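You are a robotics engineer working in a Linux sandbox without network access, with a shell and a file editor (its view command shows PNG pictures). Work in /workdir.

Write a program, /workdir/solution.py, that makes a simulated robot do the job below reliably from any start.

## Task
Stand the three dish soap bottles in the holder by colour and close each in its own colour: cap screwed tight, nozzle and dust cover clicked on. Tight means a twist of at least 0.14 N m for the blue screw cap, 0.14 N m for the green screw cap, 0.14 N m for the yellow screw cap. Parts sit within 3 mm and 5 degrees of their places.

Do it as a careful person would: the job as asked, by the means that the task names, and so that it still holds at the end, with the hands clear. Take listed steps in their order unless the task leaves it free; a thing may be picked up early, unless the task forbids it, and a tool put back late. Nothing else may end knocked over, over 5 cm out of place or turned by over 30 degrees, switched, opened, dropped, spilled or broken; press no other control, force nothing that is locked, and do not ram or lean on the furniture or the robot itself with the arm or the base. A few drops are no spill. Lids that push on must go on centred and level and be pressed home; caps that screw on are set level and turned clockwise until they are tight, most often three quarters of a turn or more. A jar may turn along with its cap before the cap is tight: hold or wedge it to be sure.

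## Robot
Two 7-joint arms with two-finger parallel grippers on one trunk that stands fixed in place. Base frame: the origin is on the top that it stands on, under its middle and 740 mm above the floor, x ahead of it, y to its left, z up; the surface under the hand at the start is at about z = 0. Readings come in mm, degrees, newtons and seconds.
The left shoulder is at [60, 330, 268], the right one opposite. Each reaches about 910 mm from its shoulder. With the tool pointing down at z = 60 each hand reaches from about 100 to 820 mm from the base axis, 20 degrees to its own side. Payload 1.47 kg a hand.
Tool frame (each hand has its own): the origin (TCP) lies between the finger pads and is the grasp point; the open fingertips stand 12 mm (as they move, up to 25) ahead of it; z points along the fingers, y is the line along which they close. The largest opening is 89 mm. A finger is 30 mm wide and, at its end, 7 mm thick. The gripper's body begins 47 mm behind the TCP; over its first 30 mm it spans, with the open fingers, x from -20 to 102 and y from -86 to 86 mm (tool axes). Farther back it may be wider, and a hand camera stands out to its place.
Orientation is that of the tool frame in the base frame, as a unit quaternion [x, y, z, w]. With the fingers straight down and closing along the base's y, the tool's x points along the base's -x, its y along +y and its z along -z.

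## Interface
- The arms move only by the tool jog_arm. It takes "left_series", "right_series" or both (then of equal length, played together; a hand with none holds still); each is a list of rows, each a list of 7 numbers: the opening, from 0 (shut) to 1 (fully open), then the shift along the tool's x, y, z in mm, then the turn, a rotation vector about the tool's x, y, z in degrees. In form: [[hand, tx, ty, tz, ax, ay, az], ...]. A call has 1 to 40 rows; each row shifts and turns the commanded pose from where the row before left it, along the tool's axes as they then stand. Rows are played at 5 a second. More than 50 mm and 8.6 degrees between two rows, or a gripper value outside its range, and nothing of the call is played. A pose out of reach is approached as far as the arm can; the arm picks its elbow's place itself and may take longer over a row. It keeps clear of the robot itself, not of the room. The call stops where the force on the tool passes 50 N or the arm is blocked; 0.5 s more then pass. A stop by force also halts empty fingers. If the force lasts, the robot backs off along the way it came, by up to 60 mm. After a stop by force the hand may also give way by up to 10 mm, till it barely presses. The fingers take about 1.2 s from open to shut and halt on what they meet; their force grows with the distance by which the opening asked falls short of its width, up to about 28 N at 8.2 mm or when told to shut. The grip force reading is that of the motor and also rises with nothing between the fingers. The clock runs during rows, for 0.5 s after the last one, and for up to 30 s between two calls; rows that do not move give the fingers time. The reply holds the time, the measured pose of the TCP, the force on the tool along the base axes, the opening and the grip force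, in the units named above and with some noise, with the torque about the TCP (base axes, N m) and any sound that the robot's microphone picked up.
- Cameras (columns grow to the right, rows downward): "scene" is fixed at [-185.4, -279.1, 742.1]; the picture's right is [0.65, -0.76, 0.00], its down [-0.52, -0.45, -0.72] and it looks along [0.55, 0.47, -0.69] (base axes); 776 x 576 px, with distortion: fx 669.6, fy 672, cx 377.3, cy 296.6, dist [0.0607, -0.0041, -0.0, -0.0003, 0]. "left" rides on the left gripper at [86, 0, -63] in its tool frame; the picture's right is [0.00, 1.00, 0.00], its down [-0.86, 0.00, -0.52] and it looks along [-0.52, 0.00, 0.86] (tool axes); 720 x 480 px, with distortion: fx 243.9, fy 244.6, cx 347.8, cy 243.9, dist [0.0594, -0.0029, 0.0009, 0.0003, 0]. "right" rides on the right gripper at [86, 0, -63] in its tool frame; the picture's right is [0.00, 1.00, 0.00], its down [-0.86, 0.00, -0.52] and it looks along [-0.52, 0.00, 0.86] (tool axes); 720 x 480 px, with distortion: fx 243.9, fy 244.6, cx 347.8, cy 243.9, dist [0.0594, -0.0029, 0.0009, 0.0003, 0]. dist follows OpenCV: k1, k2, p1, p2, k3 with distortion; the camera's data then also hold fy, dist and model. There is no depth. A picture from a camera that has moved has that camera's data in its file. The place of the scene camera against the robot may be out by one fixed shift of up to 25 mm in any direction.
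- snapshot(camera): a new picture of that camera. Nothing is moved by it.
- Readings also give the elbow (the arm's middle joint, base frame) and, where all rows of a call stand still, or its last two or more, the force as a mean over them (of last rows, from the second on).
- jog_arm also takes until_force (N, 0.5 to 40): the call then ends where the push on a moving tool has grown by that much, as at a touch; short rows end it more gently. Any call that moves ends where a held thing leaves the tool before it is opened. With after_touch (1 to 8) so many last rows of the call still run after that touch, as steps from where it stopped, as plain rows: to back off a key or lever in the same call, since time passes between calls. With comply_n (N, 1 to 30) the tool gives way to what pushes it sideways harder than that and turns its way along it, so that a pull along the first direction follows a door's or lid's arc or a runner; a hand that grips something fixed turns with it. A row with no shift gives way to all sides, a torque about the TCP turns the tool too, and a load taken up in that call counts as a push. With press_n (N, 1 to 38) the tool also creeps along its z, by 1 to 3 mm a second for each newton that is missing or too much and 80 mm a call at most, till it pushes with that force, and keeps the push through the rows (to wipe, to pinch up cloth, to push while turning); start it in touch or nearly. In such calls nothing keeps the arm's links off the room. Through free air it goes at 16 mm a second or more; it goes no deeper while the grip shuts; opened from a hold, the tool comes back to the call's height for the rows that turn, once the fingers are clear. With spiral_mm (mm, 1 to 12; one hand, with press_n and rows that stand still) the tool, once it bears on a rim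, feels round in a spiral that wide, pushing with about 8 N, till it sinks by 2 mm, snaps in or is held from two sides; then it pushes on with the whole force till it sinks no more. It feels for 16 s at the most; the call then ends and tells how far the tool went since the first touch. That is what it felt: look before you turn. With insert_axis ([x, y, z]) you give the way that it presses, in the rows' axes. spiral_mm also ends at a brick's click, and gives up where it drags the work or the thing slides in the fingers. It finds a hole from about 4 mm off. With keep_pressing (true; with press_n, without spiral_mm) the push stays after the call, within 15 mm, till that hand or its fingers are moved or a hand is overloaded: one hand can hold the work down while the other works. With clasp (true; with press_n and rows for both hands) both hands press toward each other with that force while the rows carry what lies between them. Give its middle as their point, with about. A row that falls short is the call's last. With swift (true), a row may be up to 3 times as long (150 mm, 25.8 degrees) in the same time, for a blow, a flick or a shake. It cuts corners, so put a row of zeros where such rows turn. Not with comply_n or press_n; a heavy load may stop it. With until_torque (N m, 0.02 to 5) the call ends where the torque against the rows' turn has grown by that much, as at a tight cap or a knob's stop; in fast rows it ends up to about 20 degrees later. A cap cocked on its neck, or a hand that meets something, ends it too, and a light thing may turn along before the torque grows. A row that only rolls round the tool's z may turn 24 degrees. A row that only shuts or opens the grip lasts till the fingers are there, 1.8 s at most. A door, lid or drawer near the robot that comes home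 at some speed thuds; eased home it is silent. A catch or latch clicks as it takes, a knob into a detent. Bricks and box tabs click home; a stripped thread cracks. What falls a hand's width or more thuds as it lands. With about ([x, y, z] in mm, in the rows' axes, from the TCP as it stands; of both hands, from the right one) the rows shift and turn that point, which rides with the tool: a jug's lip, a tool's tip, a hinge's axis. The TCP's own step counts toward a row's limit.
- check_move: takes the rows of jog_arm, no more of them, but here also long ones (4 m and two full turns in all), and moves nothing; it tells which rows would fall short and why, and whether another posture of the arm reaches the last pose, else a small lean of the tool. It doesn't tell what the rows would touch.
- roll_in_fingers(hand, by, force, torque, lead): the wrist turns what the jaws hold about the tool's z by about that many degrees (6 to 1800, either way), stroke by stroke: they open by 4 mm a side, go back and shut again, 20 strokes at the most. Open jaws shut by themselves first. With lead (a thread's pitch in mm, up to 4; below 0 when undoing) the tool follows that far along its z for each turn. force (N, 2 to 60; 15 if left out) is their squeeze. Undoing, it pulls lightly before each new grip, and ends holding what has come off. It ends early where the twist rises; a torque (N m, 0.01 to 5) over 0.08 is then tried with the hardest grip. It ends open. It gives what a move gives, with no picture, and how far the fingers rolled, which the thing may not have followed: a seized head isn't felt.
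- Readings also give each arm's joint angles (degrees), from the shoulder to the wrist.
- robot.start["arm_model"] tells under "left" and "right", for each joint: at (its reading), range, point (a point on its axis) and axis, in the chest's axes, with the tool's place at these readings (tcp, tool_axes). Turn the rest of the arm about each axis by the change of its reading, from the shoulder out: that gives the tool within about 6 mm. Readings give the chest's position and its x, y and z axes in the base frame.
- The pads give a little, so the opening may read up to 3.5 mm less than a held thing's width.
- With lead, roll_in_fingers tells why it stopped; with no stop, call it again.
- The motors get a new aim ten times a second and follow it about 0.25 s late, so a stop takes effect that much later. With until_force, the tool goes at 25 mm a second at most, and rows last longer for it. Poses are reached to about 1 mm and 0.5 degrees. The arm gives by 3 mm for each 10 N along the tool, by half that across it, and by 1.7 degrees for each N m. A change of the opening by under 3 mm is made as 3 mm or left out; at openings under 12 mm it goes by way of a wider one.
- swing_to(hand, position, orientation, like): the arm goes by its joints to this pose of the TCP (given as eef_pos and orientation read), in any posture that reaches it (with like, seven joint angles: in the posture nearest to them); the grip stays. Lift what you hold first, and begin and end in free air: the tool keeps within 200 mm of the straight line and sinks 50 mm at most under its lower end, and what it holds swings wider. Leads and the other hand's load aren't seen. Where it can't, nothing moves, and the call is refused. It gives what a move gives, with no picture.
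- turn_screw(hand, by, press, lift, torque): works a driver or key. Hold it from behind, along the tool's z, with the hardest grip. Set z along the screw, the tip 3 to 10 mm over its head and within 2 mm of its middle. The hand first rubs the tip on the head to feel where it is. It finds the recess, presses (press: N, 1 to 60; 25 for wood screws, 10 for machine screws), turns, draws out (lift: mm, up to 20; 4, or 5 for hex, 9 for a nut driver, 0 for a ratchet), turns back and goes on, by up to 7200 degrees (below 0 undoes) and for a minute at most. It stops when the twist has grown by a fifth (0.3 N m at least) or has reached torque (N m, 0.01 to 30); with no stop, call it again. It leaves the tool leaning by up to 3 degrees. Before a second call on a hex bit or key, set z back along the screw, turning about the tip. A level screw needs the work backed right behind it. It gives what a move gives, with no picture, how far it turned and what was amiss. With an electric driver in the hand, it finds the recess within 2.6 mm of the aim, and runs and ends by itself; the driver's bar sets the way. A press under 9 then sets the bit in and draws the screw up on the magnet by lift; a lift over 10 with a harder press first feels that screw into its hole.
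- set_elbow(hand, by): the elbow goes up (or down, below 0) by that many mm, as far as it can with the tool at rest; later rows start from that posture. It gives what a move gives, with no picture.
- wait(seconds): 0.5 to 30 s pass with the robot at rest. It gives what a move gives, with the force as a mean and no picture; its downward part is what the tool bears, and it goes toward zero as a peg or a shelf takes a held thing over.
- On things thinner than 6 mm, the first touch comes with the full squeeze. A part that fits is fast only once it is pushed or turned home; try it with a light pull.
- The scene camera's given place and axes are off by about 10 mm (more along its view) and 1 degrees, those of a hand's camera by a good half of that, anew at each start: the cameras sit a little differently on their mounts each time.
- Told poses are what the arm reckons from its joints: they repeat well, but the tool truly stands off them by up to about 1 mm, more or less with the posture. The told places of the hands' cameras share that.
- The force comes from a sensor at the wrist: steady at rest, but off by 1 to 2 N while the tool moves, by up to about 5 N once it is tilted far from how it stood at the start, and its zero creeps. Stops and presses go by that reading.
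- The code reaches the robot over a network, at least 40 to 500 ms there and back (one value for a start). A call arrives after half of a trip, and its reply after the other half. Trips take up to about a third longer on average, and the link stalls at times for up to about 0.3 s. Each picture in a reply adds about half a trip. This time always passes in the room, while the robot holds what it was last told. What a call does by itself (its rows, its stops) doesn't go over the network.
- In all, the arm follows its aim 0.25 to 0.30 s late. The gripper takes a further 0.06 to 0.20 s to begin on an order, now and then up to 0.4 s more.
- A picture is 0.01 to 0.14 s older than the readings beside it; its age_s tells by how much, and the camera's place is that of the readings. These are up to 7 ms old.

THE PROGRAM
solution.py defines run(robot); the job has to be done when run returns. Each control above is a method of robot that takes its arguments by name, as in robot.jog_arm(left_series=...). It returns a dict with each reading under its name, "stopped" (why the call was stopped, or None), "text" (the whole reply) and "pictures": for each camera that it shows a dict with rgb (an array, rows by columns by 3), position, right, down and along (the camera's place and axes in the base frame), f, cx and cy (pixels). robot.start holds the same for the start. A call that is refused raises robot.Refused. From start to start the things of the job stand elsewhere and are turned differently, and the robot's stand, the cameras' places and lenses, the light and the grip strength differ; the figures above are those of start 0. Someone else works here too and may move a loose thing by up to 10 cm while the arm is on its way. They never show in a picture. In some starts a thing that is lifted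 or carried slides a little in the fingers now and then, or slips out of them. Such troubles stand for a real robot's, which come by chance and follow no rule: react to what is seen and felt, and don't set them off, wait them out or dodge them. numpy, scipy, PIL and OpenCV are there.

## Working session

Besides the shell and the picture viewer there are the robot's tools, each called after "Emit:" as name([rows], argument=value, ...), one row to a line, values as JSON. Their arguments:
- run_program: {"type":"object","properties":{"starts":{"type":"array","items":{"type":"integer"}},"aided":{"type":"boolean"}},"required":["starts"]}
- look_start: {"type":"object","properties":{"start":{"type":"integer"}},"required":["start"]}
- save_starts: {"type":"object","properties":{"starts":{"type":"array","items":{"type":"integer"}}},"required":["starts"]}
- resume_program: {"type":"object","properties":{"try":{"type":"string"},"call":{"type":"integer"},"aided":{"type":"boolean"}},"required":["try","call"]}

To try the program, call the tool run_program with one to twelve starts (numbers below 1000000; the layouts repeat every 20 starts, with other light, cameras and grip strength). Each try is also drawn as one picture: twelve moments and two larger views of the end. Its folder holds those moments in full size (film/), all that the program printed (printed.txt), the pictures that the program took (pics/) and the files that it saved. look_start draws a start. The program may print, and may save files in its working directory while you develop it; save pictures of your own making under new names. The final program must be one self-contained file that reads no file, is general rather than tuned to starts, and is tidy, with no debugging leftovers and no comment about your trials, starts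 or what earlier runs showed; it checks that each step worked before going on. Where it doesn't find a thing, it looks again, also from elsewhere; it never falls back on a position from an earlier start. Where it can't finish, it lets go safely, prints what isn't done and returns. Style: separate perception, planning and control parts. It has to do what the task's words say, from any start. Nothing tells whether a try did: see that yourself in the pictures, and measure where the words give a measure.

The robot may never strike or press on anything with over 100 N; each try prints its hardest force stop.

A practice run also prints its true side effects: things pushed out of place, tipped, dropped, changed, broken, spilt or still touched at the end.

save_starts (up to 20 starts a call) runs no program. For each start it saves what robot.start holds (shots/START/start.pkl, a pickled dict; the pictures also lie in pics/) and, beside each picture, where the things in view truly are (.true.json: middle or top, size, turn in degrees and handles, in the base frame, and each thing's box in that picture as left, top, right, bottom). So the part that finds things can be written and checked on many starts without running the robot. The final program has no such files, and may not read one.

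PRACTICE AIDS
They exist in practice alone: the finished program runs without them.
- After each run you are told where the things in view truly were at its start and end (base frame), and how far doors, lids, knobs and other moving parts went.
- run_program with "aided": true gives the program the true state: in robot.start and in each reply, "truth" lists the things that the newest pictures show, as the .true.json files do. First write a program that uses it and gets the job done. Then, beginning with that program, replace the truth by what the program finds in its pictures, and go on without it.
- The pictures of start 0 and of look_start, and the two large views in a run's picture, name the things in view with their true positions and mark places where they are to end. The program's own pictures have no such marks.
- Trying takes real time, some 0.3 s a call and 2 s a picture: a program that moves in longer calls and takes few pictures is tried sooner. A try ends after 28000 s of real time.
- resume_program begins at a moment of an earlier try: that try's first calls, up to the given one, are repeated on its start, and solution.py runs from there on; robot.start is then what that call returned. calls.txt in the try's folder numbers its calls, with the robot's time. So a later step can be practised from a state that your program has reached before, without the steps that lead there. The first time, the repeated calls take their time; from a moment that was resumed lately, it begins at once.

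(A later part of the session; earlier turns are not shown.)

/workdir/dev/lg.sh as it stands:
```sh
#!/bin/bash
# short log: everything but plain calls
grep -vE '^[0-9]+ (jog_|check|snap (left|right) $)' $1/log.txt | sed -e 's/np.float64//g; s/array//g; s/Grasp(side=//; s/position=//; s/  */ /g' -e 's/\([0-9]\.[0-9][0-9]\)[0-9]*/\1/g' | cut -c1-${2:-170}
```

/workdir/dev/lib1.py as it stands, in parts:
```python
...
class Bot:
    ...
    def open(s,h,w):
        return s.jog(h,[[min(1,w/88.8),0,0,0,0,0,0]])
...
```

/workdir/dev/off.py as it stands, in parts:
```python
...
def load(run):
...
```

Emit:
run_program(starts=[1,2,3,8], aided=true)

```text
start 1: the program ran to its end; ended at 1132 s after 498 calls; force stops 0; side effects: none; picture: runs/029_start1/film.png
truly, at the start (base frame, mm): blue dish soap bottle middle [330.0, -245.0, 69.0], turned -89.0 degrees; green dish soap bottle middle [382.0, 242.0, 69.0], turned -156.0 degrees; yellow dish soap bottle middle [417.0, 341.0, 69.0], turned -161.0 degrees; blue screw cap middle [207.0, 314.0, 18.0], turned 151.0 degrees; blue nozzle middle [249.0, -75.0, 9.0], turned -99.0 degrees; blue dust cover middle [241.0, 122.0, 13.0], turned -144.0 degrees; green screw cap middle [400.0, -181.0, 18.0], turned 3.0 degrees; green nozzle middle [126.0, 31.0, 9.0], turned -171.0 degrees; green dust cover middle [264.0, -12.0, 13.0], turned -174.0 degrees; yellow screw cap middle [309.0, 212.0, 18.0], turned -69.0 degrees; yellow nozzle middle [235.0, -133.0, 9.0], turned -176.0 degrees; yellow dust cover middle [234.0, 246.0, 13.0], turned 158.0 degrees; leaflet middle [553.0, -37.0, 133.0], turned -89.0 degrees; pump barrel middle [360.0, -335.0, 42.0], turned -90.0 degrees; ball cage middle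 [270.0, -335.0, 9.0], turned -90.0 degrees; gasket middle [337.0, -425.0, 19.0], turned -90.0 degrees
truly, at the end (base frame, mm): blue dish soap bottle middle [191.0, 132.0, 18.0], turned -172.0 degrees; green dish soap bottle middle [340.0, 1.0, 77.0], turned -90.0 degrees; yellow dish soap bottle middle [181.0, 133.0, 105.0], turned -91.0 degrees; blue screw cap middle [207.0, 314.0, 18.0], turned 151.0 degrees; blue nozzle middle [249.0, -75.0, 9.0], turned -99.0 degrees; blue dust cover middle [273.0, 177.0, 13.0], turned -139.0 degrees; green screw cap middle [405.0, -183.0, 18.0], turned 9.0 degrees; green nozzle middle [126.0, 31.0, 9.0], turned -171.0 degrees; green dust cover middle [243.0, -43.0, 13.0], turned 93.0 degrees; yellow screw cap middle [309.0, 212.0, 18.0], turned -69.0 degrees; yellow nozzle middle [235.0, -133.0, 9.0], turned -176.0 degrees; yellow dust cover middle [234.0, 246.0, 13.0], turned 158.0 degrees; leaflet middle [569.0, -590.0, 133.0], turned -90.0 degrees; piston middle [360.0, -660.0, 38.0], turned -90.0 degrees; gasket middle [337.0, -425.0, 19.0], turned -90.0 degrees; valve ball middle [275.0, -425.0, 19.0], turned -90.0 degrees
blue bottle: dropped
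blue bottle: no hand can get at it
blue bottle: no hand can get at it
blue bottle: no hand can get at it
blue bottle: no hand can get at it
blue bottle: no hand can get at it
blue bottle: no hand can get at it
blue bottle: no hand can get at it
green bottle: dropped
green bottle: it isn't where it was
green bottle: it isn't where it was
green bottle: dropped
yellow bottle: dropped
yellow bottle: the right arm didn't get through
yellow bottle: it isn't where it was
yellow bottle: it isn't where it was
yellow bottle: it isn't where it was
yellow bottle: it isn't where it was
yellow bottle: the fingers met something
yellow bottle: it isn't where it was

start 2: the program crashed; ended at 3 s after 3 calls; force stops 1, the hardest at 50 N; side effects: none; picture: runs/029_start2/film.png
truly, at the start (base frame, mm): blue dish soap bottle middle [349.0, -120.0, 69.0], turned 119.0 degrees; green dish soap bottle middle [344.0, 210.0, 69.0], turned -45.0 degrees; yellow dish soap bottle middle [292.0, 295.0, 69.0], turned -130.0 degrees; blue nozzle middle [72.0, -123.0, 9.0], turned -18.0 degrees; blue dust cover middle [181.0, 141.0, 13.0], turned -128.0 degrees; green screw cap middle [173.0, -46.0, 18.0], turned -105.0 degrees; green nozzle middle [100.0, 123.0, 9.0], turned -1.0 degrees; green dust cover middle [121.0, 49.0, 13.0], turned -8.0 degrees; yellow screw cap middle [184.0, 201.0, 18.0], turned -33.0 degrees; yellow nozzle middle [163.0, 30.0, 9.0], turned 3.0 degrees; yellow dust cover middle [34.0, 180.0, 13.0], turned -173.0 degrees; leaflet middle [506.0, 67.0, 133.0], turned -87.0 degrees; pump barrel middle [310.0, -285.0, 42.0], turned -90.0 degrees
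truly, at the end (base frame, mm): blue dish soap bottle middle [349.0, -120.0, 69.0], turned 119.0 degrees; green dish soap bottle middle [344.0, 210.0, 69.0], turned -45.0 degrees; yellow dish soap bottle middle [292.0, 295.0, 69.0], turned -130.0 degrees; blue nozzle middle [72.0, -123.0, 9.0], turned -18.0 degrees; blue dust cover middle [181.0, 141.0, 13.0], turned -128.0 degrees; green screw cap middle [173.0, -46.0, 18.0], turned -105.0 degrees; green nozzle middle [100.0, 123.0, 9.0], turned -1.0 degrees; green dust cover middle [121.0, 49.0, 13.0], turned -8.0 degrees; yellow screw cap middle [184.0, 201.0, 18.0], turned -33.0 degrees; yellow nozzle middle [163.0, 30.0, 9.0], turned 3.0 degrees; yellow dust cover middle [34.0, 180.0, 13.0], turned -173.0 degrees; leaflet middle [519.0, -540.0, 133.0], turned -90.0 degrees; pump barrel middle [310.0, -285.0, 42.0], turned -90.0 degrees; leaflet middle [506.0, 67.0, 133.0], turned -87.0 degrees
Traceback (most recent call last):
  File "solution.py", line 1664, in run
    try: _run(SPY)
         ~~~~^^^^^
  File "solution.py", line 1604, in run
    job = Job(robot); job.survey()
                      ~~~~~~~~~~^^
  File "solution.py", line 1271, in survey
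    views = [view for side in SIDES for view in self.measure_holder(side)]
                                                ~~~~~~~~~~~~~~~~~~~^^^^^^
  File "solution.py", line 1283, in measure_holder
    views = [self.look_out(side, lookout) for lookout in LOOKOUTS[:-1]]
             ~~~~~~~~~~~~~^^^^^^^^^^^^^^^
  File "solution.py", line 1254, in look_out
    arm = self.use(side)
  File "solution.py", line 1222, in use
    self.park(other)
    ~~~~~~~~~^^^^^^^
  File "solution.py", line 1213, in park
    self.travel(arm, Pose(np.array([380.0, 620 * arm.sign, 380]), 180, 0))
    ~~~~~~~~~~~^^^^^^^^^^^^^^^^^^^^^^^^^^^^^^^^^^^^^^^^^^^^^^^^^^^^^^^^^^^
  File "solution.py", line 1208, in travel
    arm.swing(pose)
    ~~~~~~~~~^^^^^^
  File "solution.py", line 1109, in swing
    self.arrive(pose, self.readings["stopped"])
    ~~~~~~~~~~~^^^^^^^^^^^^^^^^^^^^^^^^^^^^^^^^
  File "solution.py", line 1088, in arrive
    raise Setback(f"the {self.side} arm didn't get through")
<run_path>.Setback: the right arm didn't get through

start 3: the program ran to its end; ended at 634 s after 321 calls; force stops 0; side effects: none; picture: runs/029_start3/film.png
truly, at the start (base frame, mm): blue dish soap bottle middle [391.0, -188.0, 69.0], turned 40.0 degrees; green dish soap bottle middle [429.0, 157.0, 69.0], turned 101.0 degrees; yellow dish soap bottle middle [389.0, 251.0, 69.0], turned 170.0 degrees; blue screw cap middle [364.0, 326.0, 18.0], turned -153.0 degrees; blue nozzle middle [235.0, -265.0, 9.0], turned -166.0 degrees; blue dust cover middle [156.0, -17.0, 13.0], turned -150.0 degrees; green screw cap middle [263.0, -133.0, 18.0], turned -92.0 degrees; green nozzle middle [262.0, 230.0, 9.0], turned -56.0 degrees; green dust cover middle [257.0, 78.0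, 13.0], turned -49.0 degrees; yellow screw cap middle [283.0, 168.0, 18.0], turned -113.0 degrees; yellow nozzle middle [265.0, -10.0, 9.0], turned -90.0 degrees; yellow dust cover middle [328.0, 227.0, 13.0], turned -170.0 degrees; leaflet middle [573.0, 40.0, 133.0], turned -91.0 degrees; pump barrel middle [360.0, -335.0, 42.0], turned -90.0 degrees; ball cage middle [270.0, -335.0, 9.0], turned -90.0 degrees; gasket middle [337.0, -425.0, 19.0], turned -90.0 degrees
truly, at the end (base frame, mm): blue dish soap bottle middle [243.0, 46.0, 18.0], turned 43.0 degrees; green dish soap bottle middle [251.0, -37.0, 34.0], turned -57.0 degrees; yellow dish soap bottle middle [340.0, -86.0, 77.0], turned 90.0 degrees; blue screw cap middle [364.0, 326.0, 18.0], turned -153.0 degrees; blue nozzle middle [235.0, -265.0, 9.0], turned -166.0 degrees; blue dust cover middle [156.0, -17.0, 13.0], turned -150.0 degrees; green screw cap middle [263.0, -133.0, 18.0], turned -92.0 degrees; green nozzle middle [262.0, 230.0, 9.0], turned -56.0 degrees; green dust cover middle [222.0, 1.0, 13.0], turned -146.0 degrees; yellow screw cap middle [283.0, 168.0, 18.0], turned -113.0 degrees; yellow nozzle middle [298.0, -63.0, 9.0], turned -2.0 degrees; yellow dust cover middle [328.0, 227.0, 13.0], turned -170.0 degrees; leaflet middle [569.0, -590.0, 133.0], turned -90.0 degrees; piston middle [360.0, -660.0, 38.0], turned -90.0 degrees; gasket middle [337.0, -425.0, 19.0], turned -90.0 degrees; valve ball middle [275.0, -425.0, 19.0], turned -90.0 degrees
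blue bottle: dropped
blue bottle: dropped
blue bottle: no hand can get at it
blue bottle: no hand can get at it
blue bottle: no hand can get at it
blue bottle: no hand can get at it
blue bottle: no hand can get at it
blue bottle: no hand can get at it
green bottle: dropped
green bottle: it isn't where it was
green bottle: it isn't where it was
green bottle: no hand can get at it
green bottle: no hand can get at it
green bottle: no hand can get at it
green bottle: no hand can get at it
green bottle: no hand can get at it
yellow bottle: dropped
yellow bottle: dropped

start 8: the program ran to its end; ended at 395 s after 158 calls; force stops 0; side effects: pp blue nozzle on the floor; picture: runs/029_start8/film.png
truly, at the start (base frame, mm): blue dish soap bottle middle [323.0, -189.0, 69.0], turned -141.0 degrees; green dish soap bottle middle [350.0, 245.0, 69.0], turned -109.0 degrees; yellow dish soap bottle middle [379.0, 337.0, 69.0], turned 33.0 degrees; blue screw cap middle [273.0, 336.0, 18.0], turned -169.0 degrees; blue nozzle middle [228.0, -40.0, 9.0], turned 69.0 degrees; blue dust cover middle [117.0, 49.0, 13.0], turned -1.0 degrees; green screw cap middle [247.0, -178.0, 18.0], turned -121.0 degrees; green nozzle middle [175.0, 58.0, 9.0], turned -12.0 degrees; green dust cover middle [226.0, 25.0, 13.0], turned -118.0 degrees; yellow screw cap middle [283.0, 209.0, 18.0], turned -92.0 degrees; yellow nozzle middle [179.0, -4.0, 9.0], turned 57.0 degrees; yellow dust cover middle [237.0, 259.0, 13.0], turned -144.0 degrees; pump barrel middle [360.0, -335.0, 42.0], turned -90.0 degrees; leaflet middle [569.0, 60.0, 133.0], turned -90.0 degrees; ball cage middle [270.0, -335.0, 9.0], turned -90.0 degrees; gasket middle [337.0, -425.0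, 19.0], turned -90.0 degrees
truly, at the end (base frame, mm): blue dish soap bottle middle [240.0, -22.0, 28.0], turned 21.0 degrees; green dish soap bottle middle [268.0, 41.0, 29.0], turned -165.0 degrees; yellow dish soap bottle middle [223.0, -181.0, 18.0], turned 3.0 degrees; blue screw cap middle [273.0, 336.0, 18.0], turned -169.0 degrees; blue dust cover middle [117.0, 49.0, 13.0], turned -1.0 degrees; green screw cap middle [41.0, -212.0, 18.0], turned 179.0 degrees; green nozzle middle [175.0, 58.0, 9.0], turned -12.0 degrees; green dust cover middle [192.0, 22.0, 13.0], turned -129.0 degrees; yellow screw cap middle [283.0, 209.0, 18.0], turned -92.0 degrees; yellow nozzle middle [179.0, -4.0, 9.0], turned 57.0 degrees; yellow dust cover middle [237.0, 259.0, 13.0], turned -144.0 degrees; leaflet middle [569.0, -590.0, 133.0], turned -90.0 degrees; piston middle [360.0, -660.0, 38.0], turned -90.0 degrees; gasket middle [337.0, -425.0, 19.0], turned -90.0 degrees; valve ball middle [275.0, -425.0, 19.0], turned -90.0 degrees; pump barrel middle [360.0, -335.0, 42.0], turned -90.0 degrees
blue bottle: dropped
blue bottle: no hand can get at it
blue bottle: no hand can get at it
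blue bottle: no hand can get at it
blue bottle: no hand can get at it
blue bottle: no hand can get at it
blue bottle: no hand can get at it
blue bottle: no hand can get at it
green bottle: dropped
green bottle: no hand can get at it
green bottle: no hand can get at it
green bottle: no hand can get at it
green bottle: no hand can get at it
green bottle: no hand can get at it
green bottle: no hand can get at it
green bottle: no hand can get at it
yellow bottle: dropped
yellow bottle: dropped
yellow bottle: no hand can get at it
yellow bottle: no hand can get at it
yellow bottle: no hand can get at it
yellow bottle: no hand can get at it
yellow bottle: no hand can get at it
yellow bottle: no hand can get at it
```

```bash
cd /workdir; cut -c1-330 runs/029_start2/log.txt | head -4; python3 -c "
import pickle
s=pickle.load(open('runs/029_start2/start.pkl','rb')); print({k:v for k,v in s.items() if 'eef' in k or 'joint' in k or 'elbow' in k})"; for r in 1 3 8; do echo "-- $r"; dev/lg.sh runs/029_start$r 200 | grep -E "^(DROPPED|located|SETBACK|way|put )|snap" | uniq | cut -c1-190 | head -24; done
```

```text
1 check r ['every row is in reach']
2 jog_ r 1.3  [526.4, -22.7, 340.6] yaw-0.0 F [-0.2, 0.0, -0.1] Tz 0.01 w 88.8 0.2 q [11, 19, 28, 77, -9, 87, -141] 
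3 swin r 3.1 {'position': [380.0, -620.0, 380.0]} [568.6, -270.4, 354.7] yaw-66.0 F [-0.4, -0.4, -0.1] Tz 0.01 w 88.8 0.0 q [-3, 8, 13, 87, -5, 86, -105] ['stops so far: 1, the hardest at 50 N', 'stopped (right hand): the force on the tool passed its limit at 50 N (the readings are from after the stop)']
Traceback (most recent call last):
{'left_eef_pos': [436.9, 468.9, 296.1], 'left_joint angles': [-58.8, -18.5, 33.6, 121.1, 10.2, 74.6, 150.9], 'left_elbow': [57.9, 271.1, 560.1], 'right_eef_pos': [526.7, -22.7, 296.3], 'right_joint angles': [10.3, 17.9, 28.2, 85.1, -8.5, 79.1, -141.1], 'right_elbow': [187.1, -282.1, 533.3]}
-- 1
way [([329.0, -244.0, 108.0], 272), ([329.0, -244.0, 170.0], 272), ([279.0, -244.0, 170.0], 272), ([254.0, 86.0, 170.0], -90), ([339.0, 86.0, 170.0], -90), ([339.0, 86.0, 170.0], -90)]
DROPPED ('bottle', 'blue') row 15 of 23 [256.7 38.7 169.6]
SETBACK blue bottle dropped
58 snap right [('blue dish soap bottle', [210.0, 121.0, 18.0], 90), ('blue dust cover', [273.0, 177.0, 13.0], 0)]
located ('bottle', 'blue') [210.1 120.8 18. ] tilt 90 dir 115 true ([210.0, 121.0, 18.0], 90, -155.0)
SETBACK blue bottle no hand can get at it
way [([380.0, 242.0, 108.0], 203), ([380.0, 242.0, 169.0], 203), ([339.0, 242.0, 169.0], 203), ([339.0, -1.0, 169.0], 90), ([339.0, -1.0, 169.0], 90), ([339.0, -1.0, 169.0], 90)]
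DROPPED ('bottle', 'green') row 13 of 19 [338.4 68. 168.5]
SETBACK green bottle dropped
79 snap left [('blue dish soap bottle', [199.0, 128.0, 18.0], 90), ('green dish soap bottle', [255.0, 29.0, 33.0], 87), ('green dust cover', [257.0, -35.0, 13.0], 4)]
located ('bottle', 'green') [251.4 52.5 28.1] tilt 90 dir 81 true ([255.0, 29.0, 33.0], 87, -18.0)
SETBACK green bottle it isn't where it was
located ('bottle', 'green') [248.3 34.2 28.1] tilt 90 dir -101 true ([255.0, 29.0, 33.0], 87, -18.0)
put Pose(([245.3, 58.7, 86.5]), yaw=60, lean=(59.0)) strain 2
128 snap left [('blue dish soap bottle', [192.0, 131.0, 18.0], 90), ('green dish soap bottle', [241.0, 51.0, 69.0], 0), ('green dust cover', [259.0, -51.0, 13.0], 90)]
located ('bottle', 'green') [239.9 51.5 69. ] tilt 0 dir 0 true ([241.0, 51.0, 69.0], 0, -120.0)
way [([240.0, 52.0, 108.0], 59), ([240.0, 52.0, 169.0], 59), ([240.0, 52.0, 169.0], 59), ([339.0, -0.0, 169.0], 90), ([339.0, -0.0, 169.0], 90), ([339.0, -0.0, 169.0], 90)]
DROPPED ('bottle', 'green') row 2 of 8 [260. 41.3 168.1]
SETBACK green bottle dropped
165 snap left [('green dish soap bottle', [248.0, 57.0, 69.0], 0)]
located ('bottle', 'green') [247.2 57.5 69. ] tilt 0 dir 0 true ([248.0, 57.0, 69.0], 0, -124.0)
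way [([247.0, 58.0, 108.0], 235), ([247.0, 58.0, 169.0], 235), ([247.0, 58.0, 169.0], 235), ([339.0, 1.0, 169.0], -90), ([339.0, 1.0, 169.0], -90), ([339.0, 1.0, 169.0], -90)]
222 snap left [('green dish soap bottle', [340.0, 1.0, 77.0], 0)]
way [([416.0, 341.0, 108.0], 199), ([416.0, 341.0, 251.0], 199), ([295.0, 341.0, 251.0], 199), ([254.0, -86.0, 251.0], 90), ([339.0, -86.0, 251.0], 90), ([339.0, -86.0, 169.0], 90)]
-- 3
way [([389.0, -189.0, 108.0], 41), ([389.0, -189.0, 170.0], 41), ([255.0, -189.0, 170.0], 41), ([255.0, 85.0, 170.0], 90), ([340.0, 85.0, 170.0], 90), ([340.0, 85.0, 170.0], 90)]
DROPPED ('bottle', 'blue') row 19 of 24 [276.4 85. 169.3]
SETBACK blue bottle dropped
62 snap left [('blue dish soap bottle', [154.0, 57.0, 18.0], 90)]
located ('bottle', 'blue') [156.5 57.8 18. ] tilt 90 dir -163 true ([154.0, 57.0, 18.0], 90, 107.0)
put Pose(([188.9, 119.8, 27.5]), yaw=0, lean=(-15.0)) strain 5
82 snap left [('blue dish soap bottle', [183.0, 119.0, 18.0], 90)]
located ('bottle', 'blue') [179. 119.4 18. ] tilt 90 dir 1 true ([183.0, 119.0, 18.0], 90, -90.0)
put Pose(([205.6, 110.6, 86.8]), yaw=120, lean=(-44.0)) strain 1
110 snap right [('blue dish soap bottle', [201.0, 119.0, 69.0], 0)]
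located ('bottle', 'blue') [198.7 118.7 69. ] tilt 0 dir 0 true ([201.0, 119.0, 69.0], 0, 30.0)
way [([199.0, 119.0, 108.0], 209), ([199.0, 119.0, 170.0], 209), ([199.0, 119.0, 170.0], 209), ([338.0, 84.0, 170.0], -90), ([338.0, 84.0, 170.0], -90), ([338.0, 84.0, 170.0], -90)]
DROPPED ('bottle', 'blue') row 4 of 11 [251.2 106. 169. ]
SETBACK blue bottle dropped
147 snap right [('blue dish soap bottle', [243.0, 46.0, 18.0], 90), ('green dust cover', [231.0, -6.0, 13.0], 0), ('yellow nozzle', [259.0, -35.0, 9.0], 0)]
located ('bottle', 'blue') [239.8 47.6 18. ] tilt 90 dir -49 true ([243.0, 46.0, 18.0], 90, 41.0)
SETBACK blue bottle no hand can get at it
way [([428.0, 157.0, 108.0], 280), ([428.0, 157.0, 169.0], 280), ([340.0, 157.0, 169.0], 280), ([340.0, -0.0, 169.0], 90), ([340.0, -0.0, 169.0], 90), ([340.0, -0.0, 169.0], 90)]
DROPPED ('bottle', 'green') row 15 of 30 [339.7 88.8 168.1]
SETBACK green bottle dropped
194 snap left [('green dish soap bottle', [252.0, -36.0, 35.0], 110), ('green dust cover', [222.0, 1.0, 13.0], 0), ('yellow nozzle', [298.0, -63.0, 9.0], 88)]
located ('bottle', 'green') [252.5 -43.2 18. ] tilt 90 dir -150 true ([252.0, -36.0, 35.0], 110, -57.0)
SETBACK green bottle it isn't where it was
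located ('bottle', 'green') [260.2 -38.9 18. ] tilt 90 dir -149 true ([252.0, -36.0, 35.0], 110, -57.0)
-- 8
way [([324.0, -189.0, 108.0], 219), ([324.0, -189.0, 169.0], 219), ([255.0, -189.0, 169.0], 219), ([255.0, 85.0, 169.0], -90), ([340.0, 85.0, 169.0], -90), ([340.0, 85.0, 169.0], -90)]
DROPPED ('bottle', 'blue') row 16 of 21 [276.2 84.7 168.6]
SETBACK blue bottle dropped
56 snap right [('blue dish soap bottle', [252.0, -21.0, 28.0], 90), ('blue nozzle', [-1358.0, -220.0, -731.0], 88), ('green dust cover', [223.0, 24.0, 13.0], 0)]
located ('bottle', 'blue') [253.4 8. 28.1] tilt 90 dir 87 true ([252.0, -21.0, 28.0], 90, 87.0)
SETBACK blue bottle no hand can get at it
way [([350.0, 245.0, 108.0], 71), ([350.0, 245.0, 169.0], 71), ([340.0, 245.0, 169.0], 71), ([340.0, -0.0, 169.0], 90), ([340.0, -0.0, 169.0], 90), ([340.0, -0.0, 169.0], 90)]
DROPPED ('bottle', 'green') row 9 of 14 [339.4 72.5 169. ]
SETBACK green bottle dropped
77 snap left [('blue dish soap bottle', [240.0, -22.0, 28.0], 90), ('green dish soap bottle', [268.0, 41.0, 29.0], 90), ('green dust cover', [192.0, 22.0, 13.0], 0)]
located ('bottle', 'green') [263.5 42.8 18. ] tilt 90 dir -73 true ([268.0, 41.0, 29.0], 90, -165.0)
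SETBACK green bottle no hand can get at it
way [([379.0, 337.0, 108.0], 33), ([379.0, 337.0, 170.0], 33), ([340.0, 337.0, 170.0], 33), ([340.0, -84.0, 170.0], 90), ([340.0, -84.0, 170.0], 90), ([340.0, -84.0, 170.0], 90)]
DROPPED ('bottle', 'yellow') row 20 of 22 [340.8 -84.2 168.9]
SETBACK yellow bottle dropped
126 snap left [('yellow dish soap bottle', [341.0, -39.0, 109.0], 0)]
located ('bottle', 'yellow') [341.3 -39.6 109. ] tilt 0 dir 0 true ([341.0, -39.0, 109.0], 0, 85.0)
way [([341.0, -40.0, 148.0], 85), ([341.0, -40.0, 170.0], 85), ([340.0, -40.0, 170.0], 85), ([340.0, -85.0, 170.0], 90), ([340.0, -85.0, 170.0], 90), ([340.0, -85.0, 170.0], 90)]
DROPPED ('bottle', 'yellow') row 2 of 4 [339.8 -85.2 169.5]
SETBACK yellow bottle dropped
145 snap left [('yellow dish soap bottle', [223.0, -181.0, 18.0], 90), ('green screw cap', [41.0, -212.0, 18.0], 0)]
located ('bottle', 'yellow') [ 223.1 -180.1 18. ] tilt 90 dir -87 true ([223.0, -181.0, 18.0], 90, 3.0)
SETBACK yellow bottle no hand can get at it
```

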